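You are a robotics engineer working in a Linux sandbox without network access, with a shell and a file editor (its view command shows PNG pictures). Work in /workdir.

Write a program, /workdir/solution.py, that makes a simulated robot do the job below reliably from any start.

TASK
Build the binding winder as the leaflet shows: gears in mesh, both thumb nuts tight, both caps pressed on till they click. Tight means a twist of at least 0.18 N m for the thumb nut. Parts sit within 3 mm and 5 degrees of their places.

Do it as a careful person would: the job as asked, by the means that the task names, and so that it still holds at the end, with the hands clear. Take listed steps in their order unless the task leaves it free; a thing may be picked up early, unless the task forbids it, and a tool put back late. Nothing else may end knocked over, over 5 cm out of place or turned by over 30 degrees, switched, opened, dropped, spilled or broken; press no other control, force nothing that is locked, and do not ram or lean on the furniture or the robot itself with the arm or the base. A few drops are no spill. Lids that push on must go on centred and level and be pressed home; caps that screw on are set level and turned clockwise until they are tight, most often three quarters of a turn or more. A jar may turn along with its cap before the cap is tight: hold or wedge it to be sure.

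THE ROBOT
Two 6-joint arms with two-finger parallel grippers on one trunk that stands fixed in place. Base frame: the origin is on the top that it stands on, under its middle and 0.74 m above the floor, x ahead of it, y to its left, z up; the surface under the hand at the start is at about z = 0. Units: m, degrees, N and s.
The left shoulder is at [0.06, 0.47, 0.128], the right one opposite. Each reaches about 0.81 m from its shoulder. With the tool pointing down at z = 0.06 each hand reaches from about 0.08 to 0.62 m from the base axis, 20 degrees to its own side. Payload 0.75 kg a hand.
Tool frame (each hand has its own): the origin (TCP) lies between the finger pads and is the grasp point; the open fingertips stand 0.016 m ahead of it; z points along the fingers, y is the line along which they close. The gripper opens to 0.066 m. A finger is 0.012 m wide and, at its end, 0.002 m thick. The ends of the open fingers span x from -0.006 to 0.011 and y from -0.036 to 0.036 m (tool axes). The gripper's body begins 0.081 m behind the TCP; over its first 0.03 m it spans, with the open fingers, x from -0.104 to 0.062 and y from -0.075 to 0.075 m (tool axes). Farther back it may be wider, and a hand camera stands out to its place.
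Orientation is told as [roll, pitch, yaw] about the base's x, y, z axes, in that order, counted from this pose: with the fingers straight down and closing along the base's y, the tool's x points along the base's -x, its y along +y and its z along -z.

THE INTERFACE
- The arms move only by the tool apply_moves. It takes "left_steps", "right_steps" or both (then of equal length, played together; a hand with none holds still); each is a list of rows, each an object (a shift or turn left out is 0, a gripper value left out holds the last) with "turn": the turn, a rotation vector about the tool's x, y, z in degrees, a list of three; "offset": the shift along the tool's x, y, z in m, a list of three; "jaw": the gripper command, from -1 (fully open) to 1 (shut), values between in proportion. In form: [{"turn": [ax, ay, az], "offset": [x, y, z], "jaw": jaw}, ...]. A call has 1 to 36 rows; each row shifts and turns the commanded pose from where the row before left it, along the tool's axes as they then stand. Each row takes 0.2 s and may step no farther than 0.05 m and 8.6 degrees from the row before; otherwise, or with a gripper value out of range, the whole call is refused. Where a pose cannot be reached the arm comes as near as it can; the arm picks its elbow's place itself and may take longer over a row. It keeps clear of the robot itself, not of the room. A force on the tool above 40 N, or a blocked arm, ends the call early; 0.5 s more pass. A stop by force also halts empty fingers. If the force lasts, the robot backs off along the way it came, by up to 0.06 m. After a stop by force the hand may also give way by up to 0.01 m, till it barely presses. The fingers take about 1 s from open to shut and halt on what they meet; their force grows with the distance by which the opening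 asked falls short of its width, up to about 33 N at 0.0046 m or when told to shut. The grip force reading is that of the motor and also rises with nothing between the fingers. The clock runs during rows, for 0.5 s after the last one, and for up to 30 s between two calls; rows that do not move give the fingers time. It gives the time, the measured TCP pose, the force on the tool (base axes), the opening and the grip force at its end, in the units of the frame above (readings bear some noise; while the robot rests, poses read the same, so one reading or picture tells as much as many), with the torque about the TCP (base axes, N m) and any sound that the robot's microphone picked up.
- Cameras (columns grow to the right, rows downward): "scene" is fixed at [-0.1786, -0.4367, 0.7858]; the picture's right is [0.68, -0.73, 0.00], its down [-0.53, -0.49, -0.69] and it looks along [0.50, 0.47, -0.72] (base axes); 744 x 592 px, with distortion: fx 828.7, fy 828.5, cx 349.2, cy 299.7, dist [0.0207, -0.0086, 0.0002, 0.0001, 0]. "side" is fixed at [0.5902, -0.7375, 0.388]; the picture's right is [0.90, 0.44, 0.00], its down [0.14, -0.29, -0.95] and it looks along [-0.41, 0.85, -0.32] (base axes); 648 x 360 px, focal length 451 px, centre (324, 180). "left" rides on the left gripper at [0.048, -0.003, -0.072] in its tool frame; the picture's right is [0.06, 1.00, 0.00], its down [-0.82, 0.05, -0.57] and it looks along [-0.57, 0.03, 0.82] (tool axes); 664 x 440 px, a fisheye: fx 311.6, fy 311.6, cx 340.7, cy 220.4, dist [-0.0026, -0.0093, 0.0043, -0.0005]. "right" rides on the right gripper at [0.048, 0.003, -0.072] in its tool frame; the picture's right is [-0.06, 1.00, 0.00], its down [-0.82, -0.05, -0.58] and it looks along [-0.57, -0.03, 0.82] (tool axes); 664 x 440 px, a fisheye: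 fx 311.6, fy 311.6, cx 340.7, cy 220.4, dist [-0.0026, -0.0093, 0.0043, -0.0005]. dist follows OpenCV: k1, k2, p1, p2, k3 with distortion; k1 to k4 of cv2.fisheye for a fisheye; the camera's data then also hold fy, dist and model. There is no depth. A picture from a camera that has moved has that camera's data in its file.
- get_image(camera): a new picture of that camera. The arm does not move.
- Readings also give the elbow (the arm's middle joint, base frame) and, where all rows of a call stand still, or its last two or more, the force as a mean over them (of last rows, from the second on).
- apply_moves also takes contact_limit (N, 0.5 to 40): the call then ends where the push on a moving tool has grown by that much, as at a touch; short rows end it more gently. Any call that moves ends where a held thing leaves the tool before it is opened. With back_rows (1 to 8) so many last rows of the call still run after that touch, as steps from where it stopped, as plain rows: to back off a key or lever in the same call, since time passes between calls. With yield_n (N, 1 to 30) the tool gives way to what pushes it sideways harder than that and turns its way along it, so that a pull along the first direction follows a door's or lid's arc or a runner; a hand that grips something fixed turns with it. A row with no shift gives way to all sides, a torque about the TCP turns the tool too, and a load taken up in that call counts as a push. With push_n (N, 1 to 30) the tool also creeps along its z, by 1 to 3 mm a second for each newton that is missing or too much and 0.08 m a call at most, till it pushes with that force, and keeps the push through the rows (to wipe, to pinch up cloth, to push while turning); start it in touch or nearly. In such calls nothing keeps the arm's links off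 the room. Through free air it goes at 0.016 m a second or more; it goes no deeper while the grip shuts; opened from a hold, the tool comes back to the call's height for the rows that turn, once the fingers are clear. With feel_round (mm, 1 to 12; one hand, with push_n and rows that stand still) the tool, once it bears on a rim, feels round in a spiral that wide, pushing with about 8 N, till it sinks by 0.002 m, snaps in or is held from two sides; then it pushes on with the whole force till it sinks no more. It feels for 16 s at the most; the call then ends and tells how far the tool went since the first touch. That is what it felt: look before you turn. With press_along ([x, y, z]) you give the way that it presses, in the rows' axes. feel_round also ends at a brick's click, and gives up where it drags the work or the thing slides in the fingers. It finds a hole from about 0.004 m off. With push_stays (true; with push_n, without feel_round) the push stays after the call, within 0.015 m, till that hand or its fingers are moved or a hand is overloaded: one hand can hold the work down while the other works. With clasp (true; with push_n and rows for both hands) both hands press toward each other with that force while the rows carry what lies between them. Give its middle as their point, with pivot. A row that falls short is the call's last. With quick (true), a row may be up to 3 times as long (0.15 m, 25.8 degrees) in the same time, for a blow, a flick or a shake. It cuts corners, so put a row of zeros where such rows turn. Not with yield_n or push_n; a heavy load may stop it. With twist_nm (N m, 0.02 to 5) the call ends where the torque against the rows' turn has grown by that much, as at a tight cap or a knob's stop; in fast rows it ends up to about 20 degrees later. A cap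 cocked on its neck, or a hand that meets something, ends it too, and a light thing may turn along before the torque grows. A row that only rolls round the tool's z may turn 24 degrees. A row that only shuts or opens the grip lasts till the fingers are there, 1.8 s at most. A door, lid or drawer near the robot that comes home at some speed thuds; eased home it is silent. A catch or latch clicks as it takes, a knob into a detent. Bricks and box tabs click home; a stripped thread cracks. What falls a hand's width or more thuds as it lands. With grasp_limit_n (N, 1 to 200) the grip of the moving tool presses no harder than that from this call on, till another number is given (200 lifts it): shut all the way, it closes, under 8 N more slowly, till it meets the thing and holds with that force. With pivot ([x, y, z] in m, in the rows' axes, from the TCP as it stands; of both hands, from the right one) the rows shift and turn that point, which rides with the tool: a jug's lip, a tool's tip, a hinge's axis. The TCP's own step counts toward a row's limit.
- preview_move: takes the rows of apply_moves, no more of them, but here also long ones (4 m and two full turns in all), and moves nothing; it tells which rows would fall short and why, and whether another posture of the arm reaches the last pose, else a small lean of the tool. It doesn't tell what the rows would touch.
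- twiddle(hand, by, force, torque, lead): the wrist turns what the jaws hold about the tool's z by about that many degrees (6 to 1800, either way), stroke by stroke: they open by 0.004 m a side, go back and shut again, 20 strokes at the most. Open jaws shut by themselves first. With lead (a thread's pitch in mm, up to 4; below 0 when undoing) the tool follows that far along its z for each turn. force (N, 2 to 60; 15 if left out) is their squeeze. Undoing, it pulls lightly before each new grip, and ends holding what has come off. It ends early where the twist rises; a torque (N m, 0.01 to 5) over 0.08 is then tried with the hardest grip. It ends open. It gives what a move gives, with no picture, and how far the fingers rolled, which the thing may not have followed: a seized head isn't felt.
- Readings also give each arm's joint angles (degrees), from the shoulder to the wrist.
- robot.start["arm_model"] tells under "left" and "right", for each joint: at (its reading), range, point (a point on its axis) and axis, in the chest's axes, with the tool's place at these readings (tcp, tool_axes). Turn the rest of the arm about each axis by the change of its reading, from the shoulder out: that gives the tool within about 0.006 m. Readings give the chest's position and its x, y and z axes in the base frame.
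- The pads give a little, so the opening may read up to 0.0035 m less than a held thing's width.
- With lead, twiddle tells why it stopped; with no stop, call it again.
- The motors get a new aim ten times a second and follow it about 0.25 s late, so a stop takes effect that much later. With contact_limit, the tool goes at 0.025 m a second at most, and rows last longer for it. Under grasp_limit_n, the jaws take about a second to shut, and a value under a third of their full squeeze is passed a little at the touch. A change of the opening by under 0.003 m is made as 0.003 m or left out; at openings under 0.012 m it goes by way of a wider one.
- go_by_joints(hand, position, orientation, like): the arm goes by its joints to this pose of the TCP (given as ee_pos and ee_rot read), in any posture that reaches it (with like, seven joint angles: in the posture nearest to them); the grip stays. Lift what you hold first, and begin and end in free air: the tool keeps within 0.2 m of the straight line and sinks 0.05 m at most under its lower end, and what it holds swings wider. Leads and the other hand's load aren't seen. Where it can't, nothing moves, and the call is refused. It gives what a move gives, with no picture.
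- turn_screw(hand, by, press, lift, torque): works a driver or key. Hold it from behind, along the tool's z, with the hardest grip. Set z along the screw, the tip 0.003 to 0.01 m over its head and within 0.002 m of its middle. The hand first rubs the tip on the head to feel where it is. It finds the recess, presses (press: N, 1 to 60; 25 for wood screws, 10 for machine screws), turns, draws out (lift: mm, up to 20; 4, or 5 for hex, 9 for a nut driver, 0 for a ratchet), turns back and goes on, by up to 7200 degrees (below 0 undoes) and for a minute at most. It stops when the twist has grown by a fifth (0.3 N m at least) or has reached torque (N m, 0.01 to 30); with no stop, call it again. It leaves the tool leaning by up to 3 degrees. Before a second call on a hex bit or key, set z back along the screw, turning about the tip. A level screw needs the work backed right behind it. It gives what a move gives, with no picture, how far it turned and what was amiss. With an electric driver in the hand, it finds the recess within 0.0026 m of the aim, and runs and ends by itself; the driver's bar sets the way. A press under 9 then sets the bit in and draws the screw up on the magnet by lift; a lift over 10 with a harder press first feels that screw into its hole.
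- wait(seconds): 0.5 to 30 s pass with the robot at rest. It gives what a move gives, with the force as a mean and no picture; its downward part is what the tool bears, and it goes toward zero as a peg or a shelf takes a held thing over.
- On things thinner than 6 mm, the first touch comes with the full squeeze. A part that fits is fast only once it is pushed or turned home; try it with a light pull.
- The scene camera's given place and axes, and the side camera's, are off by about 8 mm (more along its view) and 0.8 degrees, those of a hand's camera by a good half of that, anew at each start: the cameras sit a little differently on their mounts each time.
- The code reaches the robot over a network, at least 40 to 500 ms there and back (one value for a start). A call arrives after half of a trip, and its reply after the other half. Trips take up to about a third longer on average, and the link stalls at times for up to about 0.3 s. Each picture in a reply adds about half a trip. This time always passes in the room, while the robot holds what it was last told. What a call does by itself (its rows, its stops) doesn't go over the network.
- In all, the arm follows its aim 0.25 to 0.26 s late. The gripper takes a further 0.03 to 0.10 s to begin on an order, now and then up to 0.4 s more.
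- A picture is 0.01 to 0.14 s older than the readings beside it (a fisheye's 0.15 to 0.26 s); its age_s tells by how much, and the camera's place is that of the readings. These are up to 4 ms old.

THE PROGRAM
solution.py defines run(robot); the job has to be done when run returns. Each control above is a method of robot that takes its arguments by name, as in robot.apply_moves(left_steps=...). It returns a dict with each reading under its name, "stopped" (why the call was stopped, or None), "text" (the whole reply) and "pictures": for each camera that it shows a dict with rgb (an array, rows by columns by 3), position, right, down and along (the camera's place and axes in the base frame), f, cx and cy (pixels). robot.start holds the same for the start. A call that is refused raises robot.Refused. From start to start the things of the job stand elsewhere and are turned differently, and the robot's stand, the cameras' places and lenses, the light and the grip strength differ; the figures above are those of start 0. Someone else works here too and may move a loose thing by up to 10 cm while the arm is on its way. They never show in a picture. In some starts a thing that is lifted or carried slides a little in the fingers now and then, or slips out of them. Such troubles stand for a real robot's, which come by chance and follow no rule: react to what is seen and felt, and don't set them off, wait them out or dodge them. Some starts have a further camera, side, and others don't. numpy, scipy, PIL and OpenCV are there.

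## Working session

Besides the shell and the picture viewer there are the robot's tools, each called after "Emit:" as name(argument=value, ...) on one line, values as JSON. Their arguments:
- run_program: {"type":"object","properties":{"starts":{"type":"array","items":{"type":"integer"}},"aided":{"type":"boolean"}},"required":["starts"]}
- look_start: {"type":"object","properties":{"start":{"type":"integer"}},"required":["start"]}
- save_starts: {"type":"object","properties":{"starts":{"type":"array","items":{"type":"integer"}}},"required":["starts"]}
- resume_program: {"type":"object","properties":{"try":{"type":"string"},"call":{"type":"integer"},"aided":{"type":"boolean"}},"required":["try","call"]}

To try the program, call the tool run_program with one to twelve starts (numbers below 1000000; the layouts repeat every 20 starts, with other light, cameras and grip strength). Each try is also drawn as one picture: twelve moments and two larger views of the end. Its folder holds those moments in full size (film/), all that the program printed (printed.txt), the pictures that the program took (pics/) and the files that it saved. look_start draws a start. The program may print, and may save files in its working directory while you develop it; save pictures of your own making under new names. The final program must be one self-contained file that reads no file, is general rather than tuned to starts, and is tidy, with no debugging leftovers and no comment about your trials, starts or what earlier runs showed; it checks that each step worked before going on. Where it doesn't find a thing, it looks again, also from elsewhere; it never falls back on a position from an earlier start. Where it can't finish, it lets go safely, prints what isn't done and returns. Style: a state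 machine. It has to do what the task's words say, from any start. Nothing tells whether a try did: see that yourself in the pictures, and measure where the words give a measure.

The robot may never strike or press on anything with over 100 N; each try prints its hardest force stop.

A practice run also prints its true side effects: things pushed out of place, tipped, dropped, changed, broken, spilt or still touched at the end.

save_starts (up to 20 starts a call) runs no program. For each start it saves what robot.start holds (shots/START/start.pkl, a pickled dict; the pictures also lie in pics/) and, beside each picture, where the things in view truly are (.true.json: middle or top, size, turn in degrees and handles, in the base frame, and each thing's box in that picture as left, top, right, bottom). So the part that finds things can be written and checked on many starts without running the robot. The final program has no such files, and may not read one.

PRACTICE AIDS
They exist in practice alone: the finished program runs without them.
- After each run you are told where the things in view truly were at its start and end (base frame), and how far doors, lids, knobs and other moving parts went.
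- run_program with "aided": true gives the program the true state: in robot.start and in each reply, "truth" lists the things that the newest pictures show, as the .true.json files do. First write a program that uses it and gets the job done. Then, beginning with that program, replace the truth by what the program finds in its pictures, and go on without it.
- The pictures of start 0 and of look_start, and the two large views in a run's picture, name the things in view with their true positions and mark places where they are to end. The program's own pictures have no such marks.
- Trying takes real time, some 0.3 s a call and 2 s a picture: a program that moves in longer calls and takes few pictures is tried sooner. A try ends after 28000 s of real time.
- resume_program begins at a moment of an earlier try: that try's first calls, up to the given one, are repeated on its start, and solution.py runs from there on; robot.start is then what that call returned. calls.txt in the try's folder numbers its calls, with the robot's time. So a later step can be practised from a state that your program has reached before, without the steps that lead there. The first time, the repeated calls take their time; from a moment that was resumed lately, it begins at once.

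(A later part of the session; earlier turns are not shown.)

```bash
cd /workdir; ls; wc -l src/* dv/*; cat build.sh; cat src/10_geometry.py src/20_shapes.py
```

```text
__pycache__
build.sh
cams4.pkl
cams4b.pkl
dev.py
dv
finger.pkl
fr.py
mont.py
old
pics
runs
shots
solution.py
src
start0
t.py
view
  134 src/10_geometry.py
  188 src/20_shapes.py
  167 src/30_view.py
   94 src/40_parts.py
  112 src/50_kinematics.py
  145 src/55_arm.py
  153 src/60_scene.py
    6 dv/h.py
   25 dv/rec.py
   57 dv/x1.py
   13 dv/x2.py
 1094 total
#!/bin/bash
# usage: build.sh [extra dev files...]
cd /workdir; cat src/*.py "$@" > solution.py; python3 -m py_compile solution.py && wc -l solution.py
import itertools

import cv2
import numpy as np
from scipy.spatial.transform import Rotation

MM = 0.001
DEG = np.pi / 180
X, Y, UP = np.eye(3)
FINGERS_DOWN = np.diag([-1.0, 1.0, -1.0])


class Trouble(Exception):
    """A step did not work; the job looks at the state of things and goes on from there."""


# ---------------------------------------------------------------- geometry
# Poses are 4 x 4 matrices. Most of these helpers also take stacks of them.

def pose(rot=np.eye(3), pos=(0, 0, 0)):
    T = np.zeros(np.broadcast_shapes(np.shape(rot)[:-2], np.shape(pos)[:-1]) + (4, 4))
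    T[..., :3, :3], T[..., :3, 3], T[..., 3, 3] = rot, pos, 1.0
    return T


def shift(pos):
    return pose(pos=pos)


def inv(T):
    back = np.swapaxes(T[..., :3, :3], -1, -2)
    return pose(back, -(back @ T[..., :3, 3:])[..., 0])


def apply(T, points):
    """Moves a set of points by a pose, or by each pose of a stack."""
    offset = T[..., None, :3, 3] if np.ndim(points) > 1 else T[..., :3, 3]
    return np.asarray(points) @ np.swapaxes(T[..., :3, :3], -1, -2) + offset


def turn(vector):
    vector = np.asarray(vector, float)
    angle = norm(vector)[..., None, None] + 1e-12
    skew = np.cross(np.eye(3), vector[..., None, :]) / angle
    return np.eye(3) + np.sin(angle) * skew + (1 - np.cos(angle)) * skew @ skew


def turn_of(rot):
    return Rotation.from_matrix(rot.reshape(-1, 3, 3)).as_rotvec().reshape(rot.shape[:-1])


def spin(axis, angle):
    return pose(turn(np.asarray(angle)[..., None] * axis))


def nudge(x):
    """The pose of a six-vector: a rotation vector, then a shift."""
    return pose(turn(x[..., :3]), x[..., 3:6])


def nudge_of(T):
    return np.concatenate([turn_of(T[..., :3, :3]), T[..., :3, 3]], -1)


def adjoint(T):
    """Carries a small six-vector from the frame T into the frame that T is given in."""
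    rot = T[:3, :3]
    return np.block([[rot, 0 * rot], [np.cross(np.eye(3), T[:3, 3]) @ rot, rot]])


def between(A, B, share):
    """Poses on the straight way from A to B."""
    share = np.asarray(share)[..., None]
    return pose(A[:3, :3] @ turn(share * turn_of(A[:3, :3].T @ B[:3, :3])), A[:3, 3] + share * (B - A)[:3, 3])


def upright(pos=(0, 0, 0), yaw=0.0):
    return shift(pos) @ spin(UP, yaw)


def frame(axes, pos):
    """The pose whose axes come nearest to three rounded ones."""
    u, _, v = np.linalg.svd(np.transpose(axes))
    return pose(u @ v, pos)


def yaw_of(T):
    return np.arctan2(T[..., 1, 0] - T[..., 0, 1], T[..., 0, 0] + T[..., 1, 1])


def tilt_of(T):
    return np.arccos(np.clip(T[..., 2, 2], -1, 1))


def wrap(angle, period=2 * np.pi):
    return (angle + period / 2) % period - period / 2


def norm(v):
    return np.sqrt(dot(v, v))


def unit(v):
    return v / (norm(v)[..., None] + 1e-12)


def dot(a, b):
    return np.einsum("...i,...i", a, b)


def angle_about(axis, a, b):
    """The turn about an axis that takes a towards b."""
    return np.arctan2(dot(axis, np.cross(a, b)), dot(a, b) - dot(a, axis) * dot(b, axis))


def lattice(*axes):
    return np.array(list(itertools.product(*axes)), float)


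def span(half, step):
    """Evenly spaced values from -half to half, with zero among them."""
    count = int(half / step + 1e-9)
    return step * np.arange(-count, count + 1)


def spreads(angles, shifts):
    """A six-vector of degrees and mm."""
    return np.r_[np.broadcast_to(angles, 3) * DEG, np.broadcast_to(shifts, 3) * MM]


def stiffness(angles, shifts):
    """The information matrix of a pose known to so many degrees and mm."""
    return np.diag(spreads(angles, shifts) ** -2.0)

# ---------------------------------------------------------------- shapes
# A thing is a stack of upright prisms. Their dimensions are given in mm.

class Prism:
    """An outline drawn up from z0 to z1, with rims rounded by `fillet`."""

    def __init__(self, z0, z1, at=(0, 0), fillet=0.0, hole=False, rims="tbs", paint=None):
        self.z0, self.z1, self.fillet = z0 * MM, z1 * MM, fillet * MM
        self.at = np.array([at[0], at[1], 0.0]) * MM
        self.hole, self.paint = hole, paint
        self.rims = "t" if hole and rims else rims

    def trace(self, starts, ends, counts):
        """Samples the straight sides of an anticlockwise outline."""
        points, normals = [], []
        for a, b, n in zip(starts, ends, counts):
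            points.append(a + (b - a) * (np.arange(n)[:, None] + 0.5) / n)
            normals.append(np.tile(unit(np.array([b[1] - a[1], a[0] - b[0]])), (n, 1)))
        self.points = np.pad(np.vstack(points), ((0, 0), (0, 1))) + self.at
        self.normals = np.pad(np.vstack(normals), ((0, 0), (0, 1)))

    def upright_edges(self, eye):
        return np.zeros((0, 3)), np.zeros((0, 3))

    def inside(self, xy, slack):
        return self.outside(xy) < -slack

    def distance(self, points):
        aside = self.outside((points - self.at)[..., :2])
        above = np.maximum(points[..., 2] - self.z1, self.z0 - points[..., 2])
        return np.hypot(np.maximum(aside, 0), np.maximum(above, 0)) + np.minimum(np.maximum(aside, above), 0)

    def edges(self, eye):
        """Points on the edges that face the eye: place, tangent, way out, and whether on the outline."""
        out = []
        side = -self.normals if self.hole else self.normals
        along = np.cross(UP, side)
        for rim, z, way in (("t", self.z1, 1.0), ("b", self.z0, -1.0)):
            if rim not in self.rims and rim.upper() not in self.rims:
                continue
            core = self.points - self.fillet * side + UP * (z - way * self.fillet)
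            faces = dot(side, eye - core) > 0
            grazing = unit(np.cross(along, eye - core))
            grazing *= np.sign(dot(grazing, side + way * UP))[:, None]
            outline = ~faces if rim == "t" else faces
            bulge = np.where(outline[:, None], grazing, (side + UP) * np.sqrt(0.5))
            keep = outline | (rim == "t" and rim in self.rims)
            way_out = np.where(outline[:, None], grazing, side - UP)
            out.append((core + self.fillet * bulge, along, way_out, outline, keep))
        if "s" in self.rims:
            feet, way_out = self.upright_edges(eye)
            n = 6
            heights = np.linspace(self.z0 + self.fillet, self.z1 - self.fillet, n + 2)[1:-1]
            points = (feet[:, None] + heights[:, None] * UP).reshape(-1, 3)
            yes = np.ones(len(points), bool)
            out.append((points, np.tile(UP, (len(points), 1)), np.repeat(way_out, n, 0), yes, yes))
        return out

    def crossed(self, points, eye):
        """Which of the points have this prism between them and the eye."""
        rise = eye[2] - points[:, 2]
        rise = np.where(np.abs(rise) < 1e-6, 1e-6, rise)
        slack = 0.25 * MM + 0.3 * self.fillet
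        a = np.clip((self.z0 + slack - points[:, 2]) / rise, 0, 1)
        b = np.clip((self.z1 - slack - points[:, 2]) / rise, 0, 1)
        step = (eye - points)[:, :2]
        start = (points - self.at)[:, :2]
        nearest = -dot(start, step) / (dot(step, step) + 1e-12)
        low, high = np.minimum(a, b), np.maximum(a, b)
        gap = norm(start + np.clip(nearest, low, high)[:, None] * step)
        hit = (high > low) & (gap < self.reach - slack)
        if not isinstance(self, Disc) and hit.any():
            share = low[hit, None] + (high - low)[hit, None] * np.linspace(0, 1, 9)
            hit[hit] = self.inside(start[hit, None] + share[..., None] * step[hit, None], slack).any(1)
        return hit


class Disc(Prism):
    def __init__(self, diameter, z0, z1, count=None, **kw):
        super().__init__(z0, z1, **kw)
        self.reach = diameter * MM / 2
        angles = np.linspace(0, 2 * np.pi, count or int(np.clip(2 * diameter, 16, 72)), endpoint=False)
        self.normals = np.c_[np.cos(angles), np.sin(angles), 0 * angles]
        self.points = self.at + self.reach * self.normals

    def outside(self, xy):
        return norm(xy) - self.reach

    def upright_edges(self, eye):
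        away = (eye - self.at)[:2]
        spread = np.arccos(min(1.0, self.reach / (norm(away) + 1e-9)))
        angles = np.arctan2(away[1], away[0]) + np.array([-spread, spread])
        way_out = np.c_[np.cos(angles), np.sin(angles), 0 * angles]
        return self.at + self.reach * way_out, way_out


class Block(Prism):
    def __init__(self, length, width, z0, z1, counts=None, **kw):
        super().__init__(z0, z1, **kw)
        self.half = np.array([length, width]) * MM / 2
        self.reach = norm(self.half)
        self.corners = np.array([[-1, -1], [1, -1], [1, 1], [-1, 1]]) * self.half
        counts = counts or [int(np.clip(size / 2, 5, 70)) for size in (length, width)]
        self.trace(self.corners, np.roll(self.corners, -1, 0), list(counts) * 2)

    def outside(self, xy):
        beyond = np.abs(xy) - self.half
        return norm(np.maximum(beyond, 0)) + np.minimum(beyond.max(-1), 0)

    def upright_edges(self, eye):
        feet = np.pad(self.corners, ((0, 0), (0, 1)))
        way_out = unit(np.cross(UP, eye - self.at - feet))
        return feet + self.at, way_out * np.sign(dot(way_out, feet))[:, None]


class Teeth(Prism):
    """A toothed wheel; `flank` holds radius and half width at a tooth's root, middle and tip."""

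    def __init__(self, number, flank, z0, z1, **kw):
        super().__init__(z0, z1, **kw)
        self.pitch = 2 * np.pi / number
        self.flank = np.reshape(flank, (3, 2)) * MM
        self.reach = self.flank[2, 0]
        tooth = np.vstack([self.flank * (1, -1), self.flank[::-1]])
        corners = np.vstack([tooth @ turn(UP * self.pitch * k)[:2, :2].T for k in range(number)])
        self.trace(corners, np.roll(corners, -1, 0), [1] * len(corners))

    def outside(self, xy):
        return norm(xy) - self.reach

    def inside(self, xy, slack):
        angle, radius = wrap(np.arctan2(xy[..., 1], xy[..., 0]), self.pitch), norm(xy)
        width = np.interp(radius * np.cos(angle), *self.flank.T, left=1.0, right=0.0)
        return radius * np.abs(np.sin(angle)) < width - slack


class Edges:
    """Points on edges with their tangents, outward ways, kinds and weights."""
    STEP, LINE, DARK = 0, 1, 2

    def __init__(self, points, along, out, kind=0, weight=1.0):
        self.points, self.along, self.out = points, along, out
        self.kind = np.broadcast_to(kind, len(points))
        self.weight = np.broadcast_to(weight, len(points))

    def __len__(self):
        return len(self.points)

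    def __getitem__(self, keep):
        return Edges(self.points[keep], self.along[keep], self.out[keep], self.kind[keep], self.weight[keep])

    def moved(self, T):
        rot = T[:3, :3].T
        return Edges(apply(T, self.points), self.along @ rot, self.out @ rot, self.kind, self.weight)

    @staticmethod
    def join(groups):
        return Edges(*(np.concatenate([getattr(g, name) for g in groups])
                       for name in ("points", "along", "out", "kind", "weight")))


class Solid:
    def __init__(self, *prisms):
        self.prisms = prisms
        self.height = max(p.z1 for p in prisms)
        self.reach = max(norm(p.at) + p.reach for p in prisms)

    def distance(self, points):
        return np.min([prism.distance(points) for prism in self.prisms if not prism.hole], 0)

    def hides(self, points, eye):
        hidden = np.zeros(len(points), bool)
        for prism in self.prisms:
            if not prism.hole:
                hidden |= prism.crossed(points, eye)
        return hidden

    def all_edges(self, eye):
        parts = [part for prism in self.prisms for part in prism.edges(eye)]
        points, along, out, outline, keep = (np.concatenate(column) for column in zip(*parts))
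        return Edges(points, along, out, Edges.STEP, np.where(outline, 1.0, 0.6)), keep

    def edges(self, eye):
        edges, keep = self.all_edges(eye)
        edges = edges[keep]
        return edges[~self.hides(edges.points, eye)]
```

```bash
cd /workdir; cat src/30_view.py src/40_parts.py
```

```text
# ---------------------------------------------------------------- pictures

class View:
    """One picture with its lens and with the camera's pose in the base frame."""

    def __init__(self, picture):
        self.rgb = cv2.GaussianBlur(np.asarray(picture["rgb"], np.float32), (0, 0), 0.6)
        self.focal = np.array([picture["f"], picture.get("fy", picture["f"])])
        self.centre = np.array([picture["cx"], picture["cy"]])
        self.fisheye = picture.get("model") == "fisheye"
        self.dist = np.asarray(picture.get("dist", np.zeros(5)), float)
        self.pose = frame([picture["right"], picture["down"], picture["along"]], picture["position"])
        rows, columns = np.indices(self.rgb.shape[:2])
        self.clear = np.zeros(self.rgb.shape[:2], bool)
        self.clear[3:-3, 3:-3] = True
        if self.fisheye:
            self.clear &= np.hypot(columns - self.centre[0], rows - self.centre[1]) < 1.05 * self.focal[0]
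        self.free = self.clear.copy()
        self.oriented = False
        self.cache = {}

    def stretch(self, angle):
        k, a = self.dist, angle * angle
        return 1 + a * (k[0] + a * (k[1] + a * (k[2] + a * k[3])))

    def project(self, points):
        """Pixels of points that are given in the camera's frame."""
        xy, z = points[..., :2], points[..., 2]
        if self.fisheye:
            radius = norm(xy) + 1e-12
            angle = np.minimum(np.arctan2(radius, z), 1.6)
            return self.centre + self.focal * xy * (angle * self.stretch(angle) / radius)[..., None]
        xy = xy / np.maximum(z, 1e-3)[..., None]
        square = np.minimum(dot(xy, xy), 1.0)[..., None]
        return self.centre + self.focal * xy * (1 + square * (self.dist[0] + square * self.dist[1]))

    def pixels(self, points):
        """Pixels of points that are given in the base frame."""
        return self.project(apply(inv(self.pose), points))

    def rays(self, pixels):
        """Lines of sight in the camera's frame."""
        xy = (np.asarray(pixels, float) - self.centre) / self.focal
        bent = norm(xy) + 1e-12
        angle = bent
        for _ in range(4):
            angle = bent / (self.stretch(angle) if self.fisheye else
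                            1 + angle ** 2 * (self.dist[0] + angle ** 2 * self.dist[1]))
        angle = angle if self.fisheye else np.arctan(angle)
        return np.concatenate([xy * (np.sin(angle) / bent)[..., None], np.cos(angle)[..., None]], -1)

    def on_level(self, pixels, z):
        """Where the lines of sight meet the level z."""
        rays = self.rays(pixels) @ self.pose[:3, :3].T
        return self.pose[:3, 3] + rays * ((z - self.pose[2, 3]) / np.minimum(rays[..., 2], -1e-3))[..., None]

    @staticmethod
    def sample(image, pixels):
        flat = np.float32(pixels).reshape(-1, 2)
        padded = np.pad(flat, ((0, -len(flat) % 256 + 256), (0, 0))).reshape(-1, 256, 2)
        values = cv2.remap(image, padded, None, cv2.INTER_LINEAR, borderMode=cv2.BORDER_REPLICATE)
        return values.reshape((-1,) + image.shape[2:])[:len(flat)].reshape(pixels.shape[:-1] + image.shape[2:])

    @staticmethod
    def within(mask, pixels):
        column = np.clip(np.rint(pixels[..., 0]), 0, mask.shape[1] - 1).astype(int)
        row = np.clip(np.rint(pixels[..., 1]), 0, mask.shape[0] - 1).astype(int)
        return mask[row, column]

    def trace(self, edges):
        """Pixels and outward unit normals of edges that are given in the camera's frame."""
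        pixels = self.project(edges.points)
        along = unit(self.project(edges.points + 1e-4 * edges.along) - pixels)
        normals = along[..., ::-1] * (1, -1)
        flip = dot(normals, self.project(edges.points + 1e-4 * edges.out) - pixels) < 0
        return pixels, np.where(flip[..., None], -normals, normals)

    def slopes(self, blur):
        """The colours' slopes along columns and rows, scaled so that a step gives its height."""
        if blur not in self.cache:
            smooth = cv2.GaussianBlur(np.log(self.rgb + 25), (0, 0), blur) * (0.3 * blur)
            self.cache[blur] = [cv2.Sobel(smooth, -1, 1, 0), cv2.Sobel(smooth, -1, 0, 1)]
        return self.cache[blur]

    def match(self, edges, poses, blur):
        """Scores a model's edges at each of many poses, all near the first, in the camera's frame."""
        normals = self.trace(edges.moved(poses[0]))[1]
        pixels = self.project(apply(poses, edges.points))
        across, down = (self.sample(slope, pixels) for slope in self.slopes(blur))
        step = across * normals[:, :1] + down * normals[:, 1:]
        askew = norm(across * normals[:, 1:] - down * normals[:, :1])
        height = np.where(edges.kind == Edges.DARK, step.mean(2) * 1.7, norm(step)) - askew
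        seen = self.within(self.free, pixels) * edges.weight
        return (np.tanh(height / 0.4) * seen).sum(1) / (seen.sum(1) + 0.15 * len(edges) + 1e-9)

    def probe(self, pixels, normals, kind, reach):
        """Looks across each edge; gives the offsets and merits of the best few marks on that line."""
        step = 0.5 if reach <= 8 else 1.0
        offsets = np.arange(-reach - 4 * step, reach + 4.1 * step, step)
        line = pixels[:, None] + offsets[:, None] * normals[:, None]
        aside = (normals[:, ::-1] * (1, -1))[:, None]
        profile = sum(self.sample(self.rgb, line + k * aside) for k in (-1, 0, 1)) / 3 + 25
        profile /= profile.mean((1, 2), keepdims=True)
        slope = (profile[:, 4:-2] - profile[:, 2:-4]) / (2 * step)
        grey = profile.mean(2)
        dip = np.minimum(grey[:, :-6], grey[:, 6:]) * 0.5 + (grey[:, :-6] + grey[:, 6:]) * 0.25 - grey[:, 3:-3]
        strength = np.choose(kind[:, None], [norm(slope) / 0.06, dip / 0.012, slope.mean(2) / 0.04])
        left, middle, right = strength[:, :-2], strength[:, 1:-1], strength[:, 2:]
        peak = np.where((middle > left) & (middle >= right) & (middle > 0.25), middle, 0.0)
        peak[(kind[:, None] == Edges.LINE) & (peak > 12)] = 0.0
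        best = np.argsort(-peak, 1)[:, :4]
        left, middle, right, peak = (np.take_along_axis(a, best, 1) for a in (left, middle, right, peak))
        fine = 0.5 * (left - right) / np.minimum(left + right - 2 * middle, -1e-9)
        return offsets[4:-4][best] + step * np.clip(fine, -1, 1), peak ** 2 / (1 + peak ** 2) * (1 + peak) ** 0.25


class Fit:
    """A pose found by laying a model's edges on the pictures' edges."""

    def __init__(self, sights, start, prior, reaches=(8, 4, 2), centre=None):
        """`sights` pairs each view with the camera's pose and with a function that gives the model's edges for
        an eye. The pose is drawn towards `centre` as hard as the information matrix `prior` says."""
        self.pose = start
        centre = start if centre is None else centre
        for reach in reaches:
            marks = [self.collect(view, camera, source, reach) for view, camera, source in sights]
            for scale in np.geomspace(0.7 * reach, max(0.25 * reach, 0.6), 5):
                self.information, push = prior.copy(), prior @ nudge_of(inv(self.pose) @ centre)
                for mark in marks:
                    slope, miss, weight = self.compare(*mark, scale)[:3]
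                    weight = weight / max(0.8, 0.5 * scale) ** 2
                    self.information += (slope * weight[:, None]).T @ slope
                    push += slope.T @ (weight * miss)
                self.pose = self.pose @ nudge(np.linalg.solve(self.information, push))
        _, self.miss, _, merit = map(np.concatenate, zip(*(self.compare(*mark, 0.8) for mark in marks)))
        self.edges = Edges.join([mark[2] for mark in marks])
        self.hits = (np.abs(self.miss) < 1.0) & (merit > 0.15)
        self.count = len(self.hits)
        self.share = self.hits.sum() / max(self.count, 1)

    def collect(self, view, camera, source, reach):
        relative = inv(camera) @ self.pose
        edges = source(inv(relative)[:3, 3])
        pixels, normals = view.trace(edges.moved(relative))
        keep = view.within(view.free, pixels)
        edges, pixels, normals = edges[keep], pixels[keep], normals[keep]
        offsets, merits = view.probe(pixels, normals, edges.kind, reach)
        return view, camera, edges, normals, dot(pixels, normals)[:, None] + offsets, merits

    def compare(self, view, camera, edges, normals, marks, merits, scale):
        relative = inv(camera) @ self.pose
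        points = apply(relative, edges.points)
        place = dot(view.project(points), normals)
        misses = marks - place[:, None]
        best = np.argmax(merits / (1 + (misses / scale) ** 2), 1)[:, None]
        miss, merit = (np.take_along_axis(a, best, 1)[:, 0] for a in (misses, merits))
        weight = edges.weight * np.minimum(merit, 1.0) / (1 + (miss / scale) ** 2) ** 2
        shift = np.stack([dot(view.project(points + 1e-5 * axis), normals) - place
                          for axis in relative[:3, :3].T], 1) / 1e-5
        return np.c_[np.cross(edges.points, shift), shift], miss, weight, merit

    def spread(self, point=(0, 0, 0)):
        """How unsure the place of one of the model's points is."""
        lever = np.c_[np.cross(np.eye(3), point).T, np.eye(3)]
        return np.sqrt(np.trace(lever @ np.linalg.solve(self.information, lever.T)))



# ---------------------------------------------------------------- the kit, the board and the hand

AXLES = {"large gear": -51.5, "middle gear": 9.0, "small gear": 51.5}
STUDS = (-125.0, 125.0)


def pin(diameter, z0, z1, at):
    """A steel pin with a chamfered tip."""
    return (Disc(diameter, z0, z1 - 1, at=at, rims="s"), Disc(diameter - 2, z1 - 1, z1, at=at, count=10, rims="t"))


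def tall_gear(teeth, hub_top, square_top, peg, peg_top):
    return Solid(teeth, Disc(19.6, 10, hub_top, count=32, fillet=0.5, paint=teeth.paint),
                 Block(10, 10, hub_top, square_top, counts=(4, 4)),
                 Disc(peg, square_top, peg_top, count=12, fillet=0.8, rims="Ts"))


BOARD = Solid(Block(320, 760, 0, 12, counts=(30, 70), rims="t"))
BASE = Solid(Block(88.6, 288.4, 2, 18, fillet=2, rims="Tb", counts=(20, 50), paint="teal"),
             *(part for y, top in zip(AXLES.values(), (40.2, 46.2, 40.2)) for part in pin(7.8, 18, top, (0, y))),
             *(Disc(17.9, 18, 40.1, at=(0, y), count=20, rims="ts") for y in STUDS),
             *(part for y in STUDS for part in pin(6, 40.1, 58.1, (0, y))))
PLATE = Solid(Block(40, 280.1, 0, 8.2, fillet=0.5, rims="Tb", counts=(10, 45), paint="white"),
              *(Disc(size, 0, 8.2, at=(0, y), count=count, hole=True) for size, y, count in
                ((7.1, -125, 12), (21.7, -51.5, 24), (9.1, 8.8, 14), (21.7, 51.5, 24), (7.1, 125, 12))))
LARGE_GEAR = tall_gear(Teeth(24, (32.43, 2.72, 35.96, 1.98, 38.61, 0.88), 0, 10, rims="tb", paint="red"),
                       31.5, 43.4, 3.9, 52)
SMALL_GEAR = tall_gear(Teeth(12, (14.28, 2.7, 17.96, 1.96, 20.48, 0.86), 0, 10, rims="tb", paint="yellow"),
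                       31.2, 53.3, 5.95, 62)
MIDDLE_GEAR = Solid(Teeth(16, (20.31, 2.68, 23.97, 2.0, 26.63, 0.93), 0, 10, rims="tb", paint="white"),
                    Disc(20, 10, 20.9, count=32, fillet=0.5), Disc(8.3, 0, 20.9, count=16, hole=True))
REEL = Solid(Disc(56.1, 0, 2.05, count=48, rims="tb"), Disc(50.8, 2.05, 21.6, count=48, rims="bs"),
             Disc(56.1, 21.6, 23.66, count=48, rims="tb", paint="white"),
             Block(10.67, 10.67, 0, 23.66, counts=(6, 6), hole=True))
CRANK = Solid(Disc(25.7, 0, 13.4, count=32, fillet=0.6, paint="black"),
              Block(10.6, 10.6, 0, 13.4, counts=(5, 5), hole=True),
              Block(41.4, 13, 0.3, 7.6, at=(30.7, 0), counts=(14, 5), fillet=0.5, paint="black"),
              Disc(17.8, 7.6, 40.8, at=(43.9, 0), count=24, fillet=5.4, rims="Tbs", paint="wood"))
NUT = Solid(Disc(25.9, 0, 15.5, count=40, fillet=0.94, paint="yellow"))
CRANK_CAP = Solid(Disc(18.6, 0, 12.8, count=40, fillet=1.3, paint="black"))
REEL_CAP = Solid(Disc(27.7, 0, 12.9, count=40, fillet=1.2, paint="green"))


def grid_lines():
    """The board's printed grid, sampled between its crossings."""
    groups = []
    for along, across, length, width in ((X, Y, 150, 370), (Y, X, 370, 150)):
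        lines, marks = span(width, 20), span(length, 20)
        spots = lattice(np.r_[marks - 7, marks + 7], lines) * MM
        points = spots[:, :1] * along + spots[:, 1:] * across + UP * BOARD.height
        groups.append(Edges(points, np.tile(along, (len(points), 1)), np.tile(across, (len(points), 1)), Edges.LINE, 0.5))
    return Edges.join(groups)


GRID = grid_lines()

# A finger's edges in the tool's frame, y counted from its pad: two ends, the way out, samples.
FINGER_EDGES = (((-1.65, 0.2, 13.86), (-10.77, 2.71, -10.89), (-1, -1, 0), 16),
                ((-11.68, 2.95, -13.44), (-20.19, 5.27, -36.94), (-1, -1, 0), 14),
                ((7.99, 0.1, 15.51), (0.5, 0.0, 15.31), (0, -1, 1), 10),
                ((9.06, 3.07, 13.0), (18.41, 23.65, -33.98), (1, 0, 0), 28),
                ((7.9, 5.82, -33.12), (9.82, 6.97, -43.42), (-1, 0, 0), 10),
                ((12.19, 7.04, -45.81), (17.92, 7.7, -51.87), (-1, 0, -1), 10),
                ((16.0, 7.76, -56.16), (6.01, 7.88, -56.07), (0, 0, 1), 12),
                ((-3.7, 13.89, -17.21), (-9.84, 21.18, -34.84), (1, 1, 0), 12))
FINGER_OUTLINE = np.array([[-32, 6, -60], [-21, 4, -37], [-2.6, -0.3, 16], [9, -0.3, 16], [10, 2.5, 16], [21, 25, -36],
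                           [28, 26, -44], [31, 30, -49], [31, 120, -49], [0, 120, -75], [-32, 60, -75]]) * MM
FINGERTIP = np.array([3.0, 0.0, 15.5]) * MM
WIDE_OPEN = 66 * MM


def both_fingers(points, gap):
    return [(points + Y * gap / 2) * (1, side, 1) for side in (-1, 1)]


def finger_edges(gap):
    groups = []
    for a, b, out, count in FINGER_EDGES:
        lines = np.linspace(a, b, count) * MM
        for points, way in zip(both_fingers(lines, gap), both_fingers(np.tile(out, (count, 1)), 0)):
            groups.append(Edges(points, np.tile(unit(points[1] - points[0]), (count, 1)), unit(way), Edges.DARK))
    return Edges.join(groups)


def hand_points(gap):
    """Points on the fingers, the gripper's body and its cameras, for keeping them clear of things."""
    tip, root = np.array([[[-2, 0, 15.5], [9, 0, 15.5], [9, 3, 15.5], [-2, 3, 15.5]],
                          [[-24, 6, -45], [21, 6, -45], [21, 30, -45], [-24, 30, -45]]]) * MM
    finger = np.linspace(tip, root, 9).reshape(-1, 3)
    body = np.vstack([lattice(span(30, 30), span(75, 25), (-65, -100)), lattice((45, 62), span(15, 15), (-62, -90)),
                      lattice((-104, -70), span(28, 28), (-85, -140)), lattice(span(35, 35), span(35, 35), (-200,))])
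    return np.vstack(both_fingers(finger, gap) + [body * MM])
```

```bash
cd /workdir; cat src/50_kinematics.py src/55_arm.py
```

```text
# ---------------------------------------------------------------- kinematics

class Chain:
    """One arm's geometry: waist, shoulder, elbow and three wrist joints whose axes meet."""
    USED = [0, 1, 3, 4, 5, 6]

    def __init__(self, model, chest):
        self.at = np.radians(model["at"])[self.USED]
        self.range = np.radians(model["range"])[self.USED]
        self.points = apply(chest, np.array(model["point"])[self.USED])
        self.axes = unit(np.array(model["axis"])[self.USED]) @ chest[:3, :3].T
        self.tool = chest @ frame(model["tool_axes"], model["tcp"])
        self.wrist = apply(inv(self.tool), self.points[4])

    def joint(self, index, change):
        rot = turn(change[..., None] * self.axes[index])
        return pose(rot, self.points[index] - rot @ self.points[index])

    def links(self, q):
        """How each link has moved from where the model has it."""
        moves = [self.joint(index, q[..., index] - self.at[index]) for index in range(6)]
        return list(itertools.accumulate(moves, np.matmul))

    def forward(self, q):
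        return self.links(q)[5] @ self.tool

    def inverse(self, T):
        """The joint angles for a tool pose, elbow up; not numbers where it is out of reach."""
        axes, shoulder, elbow, wrist = self.axes, *self.points[[1, 2, 4]]
        goal = apply(T, self.wrist) - shoulder
        waist = angle_about(axes[0], wrist - shoulder, goal)
        goal = (turn(-waist[..., None] * axes[0]) @ goal[..., None])[..., 0]
        upper, fore = elbow - shoulder, wrist - elbow
        bend = angle_about(axes[2], upper, fore)
        cosine = (dot(goal, goal) - upper @ upper - fore @ fore) / (2 * norm(upper) * norm(fore))
        fold = np.sign(bend) * np.arccos(np.clip(cosine, -1, 1)) - bend
        lift = angle_about(axes[1], upper + turn(fold[..., None] * axes[2]) @ fore, goal)
        arm = self.joint(0, waist) @ self.joint(1, lift) @ self.joint(2, fold)
        rest = (inv(arm) @ T @ inv(self.tool))[..., :3, :3]
        pointing = rest @ axes[5]
        crook = angle_about(axes[4], axes[3], axes[5])
        pitch = np.sign(crook) * np.arccos(np.clip(pointing @ axes[3], -1, 1)) - crook
        twist = angle_about(axes[3], turn(pitch[..., None] * axes[4]) @ axes[5], pointing)
        rest = inv(self.joint(3, twist) @ self.joint(4, pitch))[..., :3, :3] @ rest
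        roll = angle_about(axes[5], axes[4], rest @ axes[4])
        q = wrap(self.at + np.stack([waist, lift, fold, twist, pitch, roll], -1))
        return np.where(np.abs(cosine[..., None]) < 1, q, np.nan)

    def room(self, q):
        """The least angle between any joint and the end of its range."""
        return np.nan_to_num(np.minimum(q - self.range[:, 0], self.range[:, 1] - q).min(-1), nan=-1.0)


class Calibration:
    """Where the hand truly is for given joint readings, learnt from what its camera sees.

    The unknowns are the joints' offsets, the place of the arm's foot and that of the hand on its flange."""
    NOISE = spreads(0.12, 0.35)

    def __init__(self, chain):
        self.chain = chain
        self.x = np.zeros(18)
        self.prior = np.diag(np.r_[np.full(6, 3 * DEG), spreads((0.5, 0.5, 6), (30, 30, 3)), spreads(0.5, 2)] ** -2.0)
        self.information = self.prior
        self.sightings = []
        self.local = np.eye(4)

    def model(self, q, x):
        return nudge(x[..., 6:12]) @ self.chain.forward(q + x[..., :6]) @ nudge(x[..., 12:])

    def tool(self, q):
        return self.model(q, self.x) @ self.local

    def joints(self, T):
        flange = inv(nudge(self.x[6:12])) @ T @ inv(nudge(self.x[12:]) @ self.local)
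        return self.chain.inverse(flange) - self.x[:6]

    def slopes(self, q):
        varied = self.model(q[..., None, :], self.x + 1e-5 * np.eye(18))
        return np.swapaxes(nudge_of(inv(self.model(q, self.x))[..., None, :, :] @ varied), -1, -2) / 1e-5

    def doubt(self, q):
        """The covariance of the tool's pose, in its own frame."""
        slopes = self.slopes(q)
        return slopes @ np.linalg.solve(self.information, slopes.T) + np.diag((2 * self.NOISE) ** 2)

    def learn(self, q, tool, covariance):
        weight = np.linalg.inv(covariance + np.diag(self.NOISE ** 2))
        self.sightings = self.sightings[:8] + self.sightings[8:][-30:] + [(q, tool, weight)]
        self.solve()

    def solve(self):
        q, tools, weights = map(np.array, zip(*self.sightings))
        trust = np.ones(len(q))
        for sweep in range(5):
            misses, slopes = nudge_of(inv(self.model(q, self.x)) @ tools), self.slopes(q)
            if sweep > 1:
                trust = 1 / (1 + np.einsum("ni,nij,nj->n", misses, weights, misses) / 15)
            pulls = np.swapaxes(slopes, 1, 2) @ weights * trust[:, None, None]
            self.information = self.prior + (pulls @ slopes).sum(0)
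            push = np.einsum("nij,nj->i", pulls, misses) - self.prior @ self.x
            self.x = self.x + np.linalg.solve(self.information, push)

    def pin(self, q, tool):
        """Makes the model agree exactly with the newest sighting."""
        self.local = inv(self.model(q, self.x)) @ tool

    def rebase(self, change):
        self.sightings = [(q, change @ tool, weight) for q, tool, weight in self.sightings]
        self.x[6:12] = nudge_of(change @ nudge(self.x[6:12]))


# ---------------------------------------------------------------- arms

class Arm:
    """Moves one arm by true poses, leading each joint's aim by as much as friction holds that joint back."""
    LEAD = np.array([[0.17, 0.6, 0.55, 0.2, 0.22, 0.15], [-0.17, -1.1, -0.55, -0.2, -0.22, -0.15]]) * DEG
    SLACK = np.array([0.02, 0.02, 0.02, 0.04, 0.04, 0.1]) * DEG

    def __init__(self, robot, side):
        start = robot.start
        self.robot, self.side = robot, side
        self.chain = Chain(start["arm_model"][side], frame(start["chest axes"], start["chest position"]))
        self.calibration = Calibration(self.chain)
        self.lead = self.LEAD.copy()
        self.note(start)
        self.aim = self.q
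        self.mount = self.told_mount = inv(self.read) @ View(start["pictures"][side]).pose
        self.pictures = 1
        self.load = None

    def note(self, reply):
        rot = Rotation.from_euler("xyz", reply[f"{self.side}_ee_rot"], degrees=True).as_matrix()
        self.read = pose(rot @ FINGERS_DOWN, reply[f"{self.side}_ee_pos"])
        self.q = self.chain.inverse(self.read)
        self.gap = reply[f"{self.side}_finger_gap"]
        self.force = np.array(reply[f"{self.side}_wrist_force"])
        self.reply = reply

    @property
    def tool(self):
        return self.calibration.tool(self.q)

    def room(self, poses):
        """How far the joints stay from their ends and the arm from being stretched; below zero if out of reach."""
        q = self.calibration.joints(poses)
        return np.minimum(self.chain.room(q) - 3 * DEG, np.nan_to_num(q[..., 2] - 27 * DEG, nan=-1.0))

    def rows(self, poses):
        """The rows for a path, the joints' aims at its end, and the way in which each joint last went."""
        if self.room(poses).min() < -2 * DEG:
            raise Trouble(f"the {self.side} hand cannot reach that far")
        q, aim, way = self.q, self.aim, np.zeros(6)
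        aims = [aim]
        for target in self.calibration.joints(poses):
            moving = np.abs(target - q) > self.SLACK
            way = np.where(moving, np.sign(target - q), way)
            aim = np.where(moving, target + np.where(way > 0, *self.lead), aim)
            q = np.where(moving, target, q)
            aims.append(aim)
        commands = self.chain.forward(np.array(aims))
        rows = []
        for a, b in zip(commands, commands[1:]):
            size = nudge_of(inv(a) @ b)
            pieces = between(a, b, np.linspace(0, 1, 2 + int(max(norm(size[:3]) / (8.4 * DEG), norm(size[3:]) / 0.049))))
            rows += [{"turn": (x[:3] / DEG).tolist(), "offset": x[3:].tolist()}
                     for x in nudge_of(inv(pieces[:-1]) @ pieces[1:])]
        return rows, aim, way

    def play(self, rows, **limits):
        """Plays rows; gives the reason if they were stopped."""
        for first in range(0, len(rows), 36):
            reply = self.robot.apply_moves(**{f"{self.side}_steps": rows[first:first + 36]}, **limits)
            self.note(reply)
            stopped = reply["stopped"] or next((key for key in reply if "out of reach" in key), None)
            if stopped:
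                self.aim = self.q
                return stopped
        return None

    def path(self, stops, pace):
        """Poses through the stops, easing in and out of each."""
        poses = []
        for a, b in zip([self.tool, *stops], stops):
            size = nudge_of(inv(a) @ b)
            count = int(np.ceil(1.3 * max(norm(size[:3]) / (6.5 * DEG), norm(size[3:]) / pace) + 1e-6))
            share = np.arange(1, count + 1) / count
            poses.append(between(a, b, share - 0.7 * np.sin(2 * np.pi * share) / (2 * np.pi)))
        return np.concatenate(poses)

    def move(self, *stops, pace=30 * MM, rest=0, gap=None, free=True, **limits):
        """Goes through true tool poses; gives the reason if it was stopped. Free moves teach it the friction."""
        rows, aim, way = self.rows(self.path(stops, pace))
        if gap is not None:
            rows[0]["jaw"] = self.jaw(gap)
        stopped = self.play(rows + [{}] * rest, **limits)
        if not stopped:
            self.aim = aim
        if free and not stopped:
            for lead, usual, sign in zip(self.lead, self.LEAD, (1, -1)):
                lead += 0.7 * (way == sign) * (aim - self.q - lead)
                np.clip(lead, usual - 1.2 * DEG, usual + 1.2 * DEG, out=lead)
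        return stopped

    def leaning(self, tool, point):
        """Tilts a pose a little about a point, so that the wrist alone makes up a small sideways error."""
        lever = apply(tool, self.chain.wrist) - point
        aside = (apply(self.tool, self.chain.wrist) - point - lever) * (1, 1, 0)
        tilt = np.cross(lever, aside) / dot(lever, lever)
        tilt *= min(1.0, 0.5 * DEG / (norm(tilt) + 1e-9))
        return shift(point) @ pose(turn(tilt)) @ shift(-point) @ tool

    def settle(self, tool, point=FINGERTIP, sideways=0.3 * MM, upward=0.7 * MM, tries=6):
        """Corrects until a point that rides with the tool has come to its place."""
        goal = apply(tool, point)
        for _ in range(tries):
            miss = goal - apply(self.tool, point)
            if norm(miss[:2]) < sideways and abs(miss[2]) < upward and norm(turn_of((inv(tool) @ self.tool)[:3, :3])) < DEG:
                break
            aim = shift(-UP * miss[2] * (abs(miss[2]) < upward)) @ tool
            stopped = self.move(self.leaning(aim, apply(aim, point)), pace=10 * MM, rest=2)
            if stopped:
                raise Trouble(f"the {self.side} hand was stopped: {stopped}")

    @staticmethod
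    def jaw(gap):
        return float(np.clip(1 - 2 * gap / WIDE_OPEN, -1, 1))

    def grip(self, gap, **limits):
        self.play([{"jaw": self.jaw(gap)}, {}], **limits)

    def picture(self):
        """A picture of the hand's camera, with the pose that the calibration expects and the fingers masked."""
        view = View(self.robot.get_image(camera=self.side)["pictures"][self.side])
        self.pictures += 1
        drift = nudge_of(inv(self.told_mount) @ inv(self.read) @ view.pose)
        if norm(drift[3:]) < 1.2 * MM:
            self.told_mount = self.told_mount @ nudge(drift / self.pictures)
        self.q = self.chain.inverse(view.pose @ inv(self.told_mount))
        view.pose = self.tool @ self.mount
        hidden = np.zeros(view.clear.shape, np.uint8)
        for outline in both_fingers(FINGER_OUTLINE, self.gap):
            points = np.linspace(outline, np.roll(outline, -1, 0), 8, axis=1).reshape(-1, 3)
            cv2.fillPoly(hidden, [np.int32(view.project(apply(inv(self.mount), points)))], 1)
        view.free = view.clear & (cv2.dilate(hidden, np.ones((5, 5), np.uint8)) == 0)
        return view

    def find_mount(self, picture):
        """Measures how the camera sits on the hand from where it sees the open fingers."""
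        view, edges, told = View(picture), finger_edges(self.gap), inv(self.told_mount)
        guesses = shift(lattice(span(10, 1.25), span(10, 1.25), span(18, 2)) * MM) @ told
        guess = guesses[np.argmax(view.match(edges[::2], guesses, 3))]
        fit = Fit([(view, np.eye(4), lambda eye: edges)], guess, stiffness(0.5, 4), centre=told)
        self.mount = inv(fit.pose)
        return fit.share > 0.5
```

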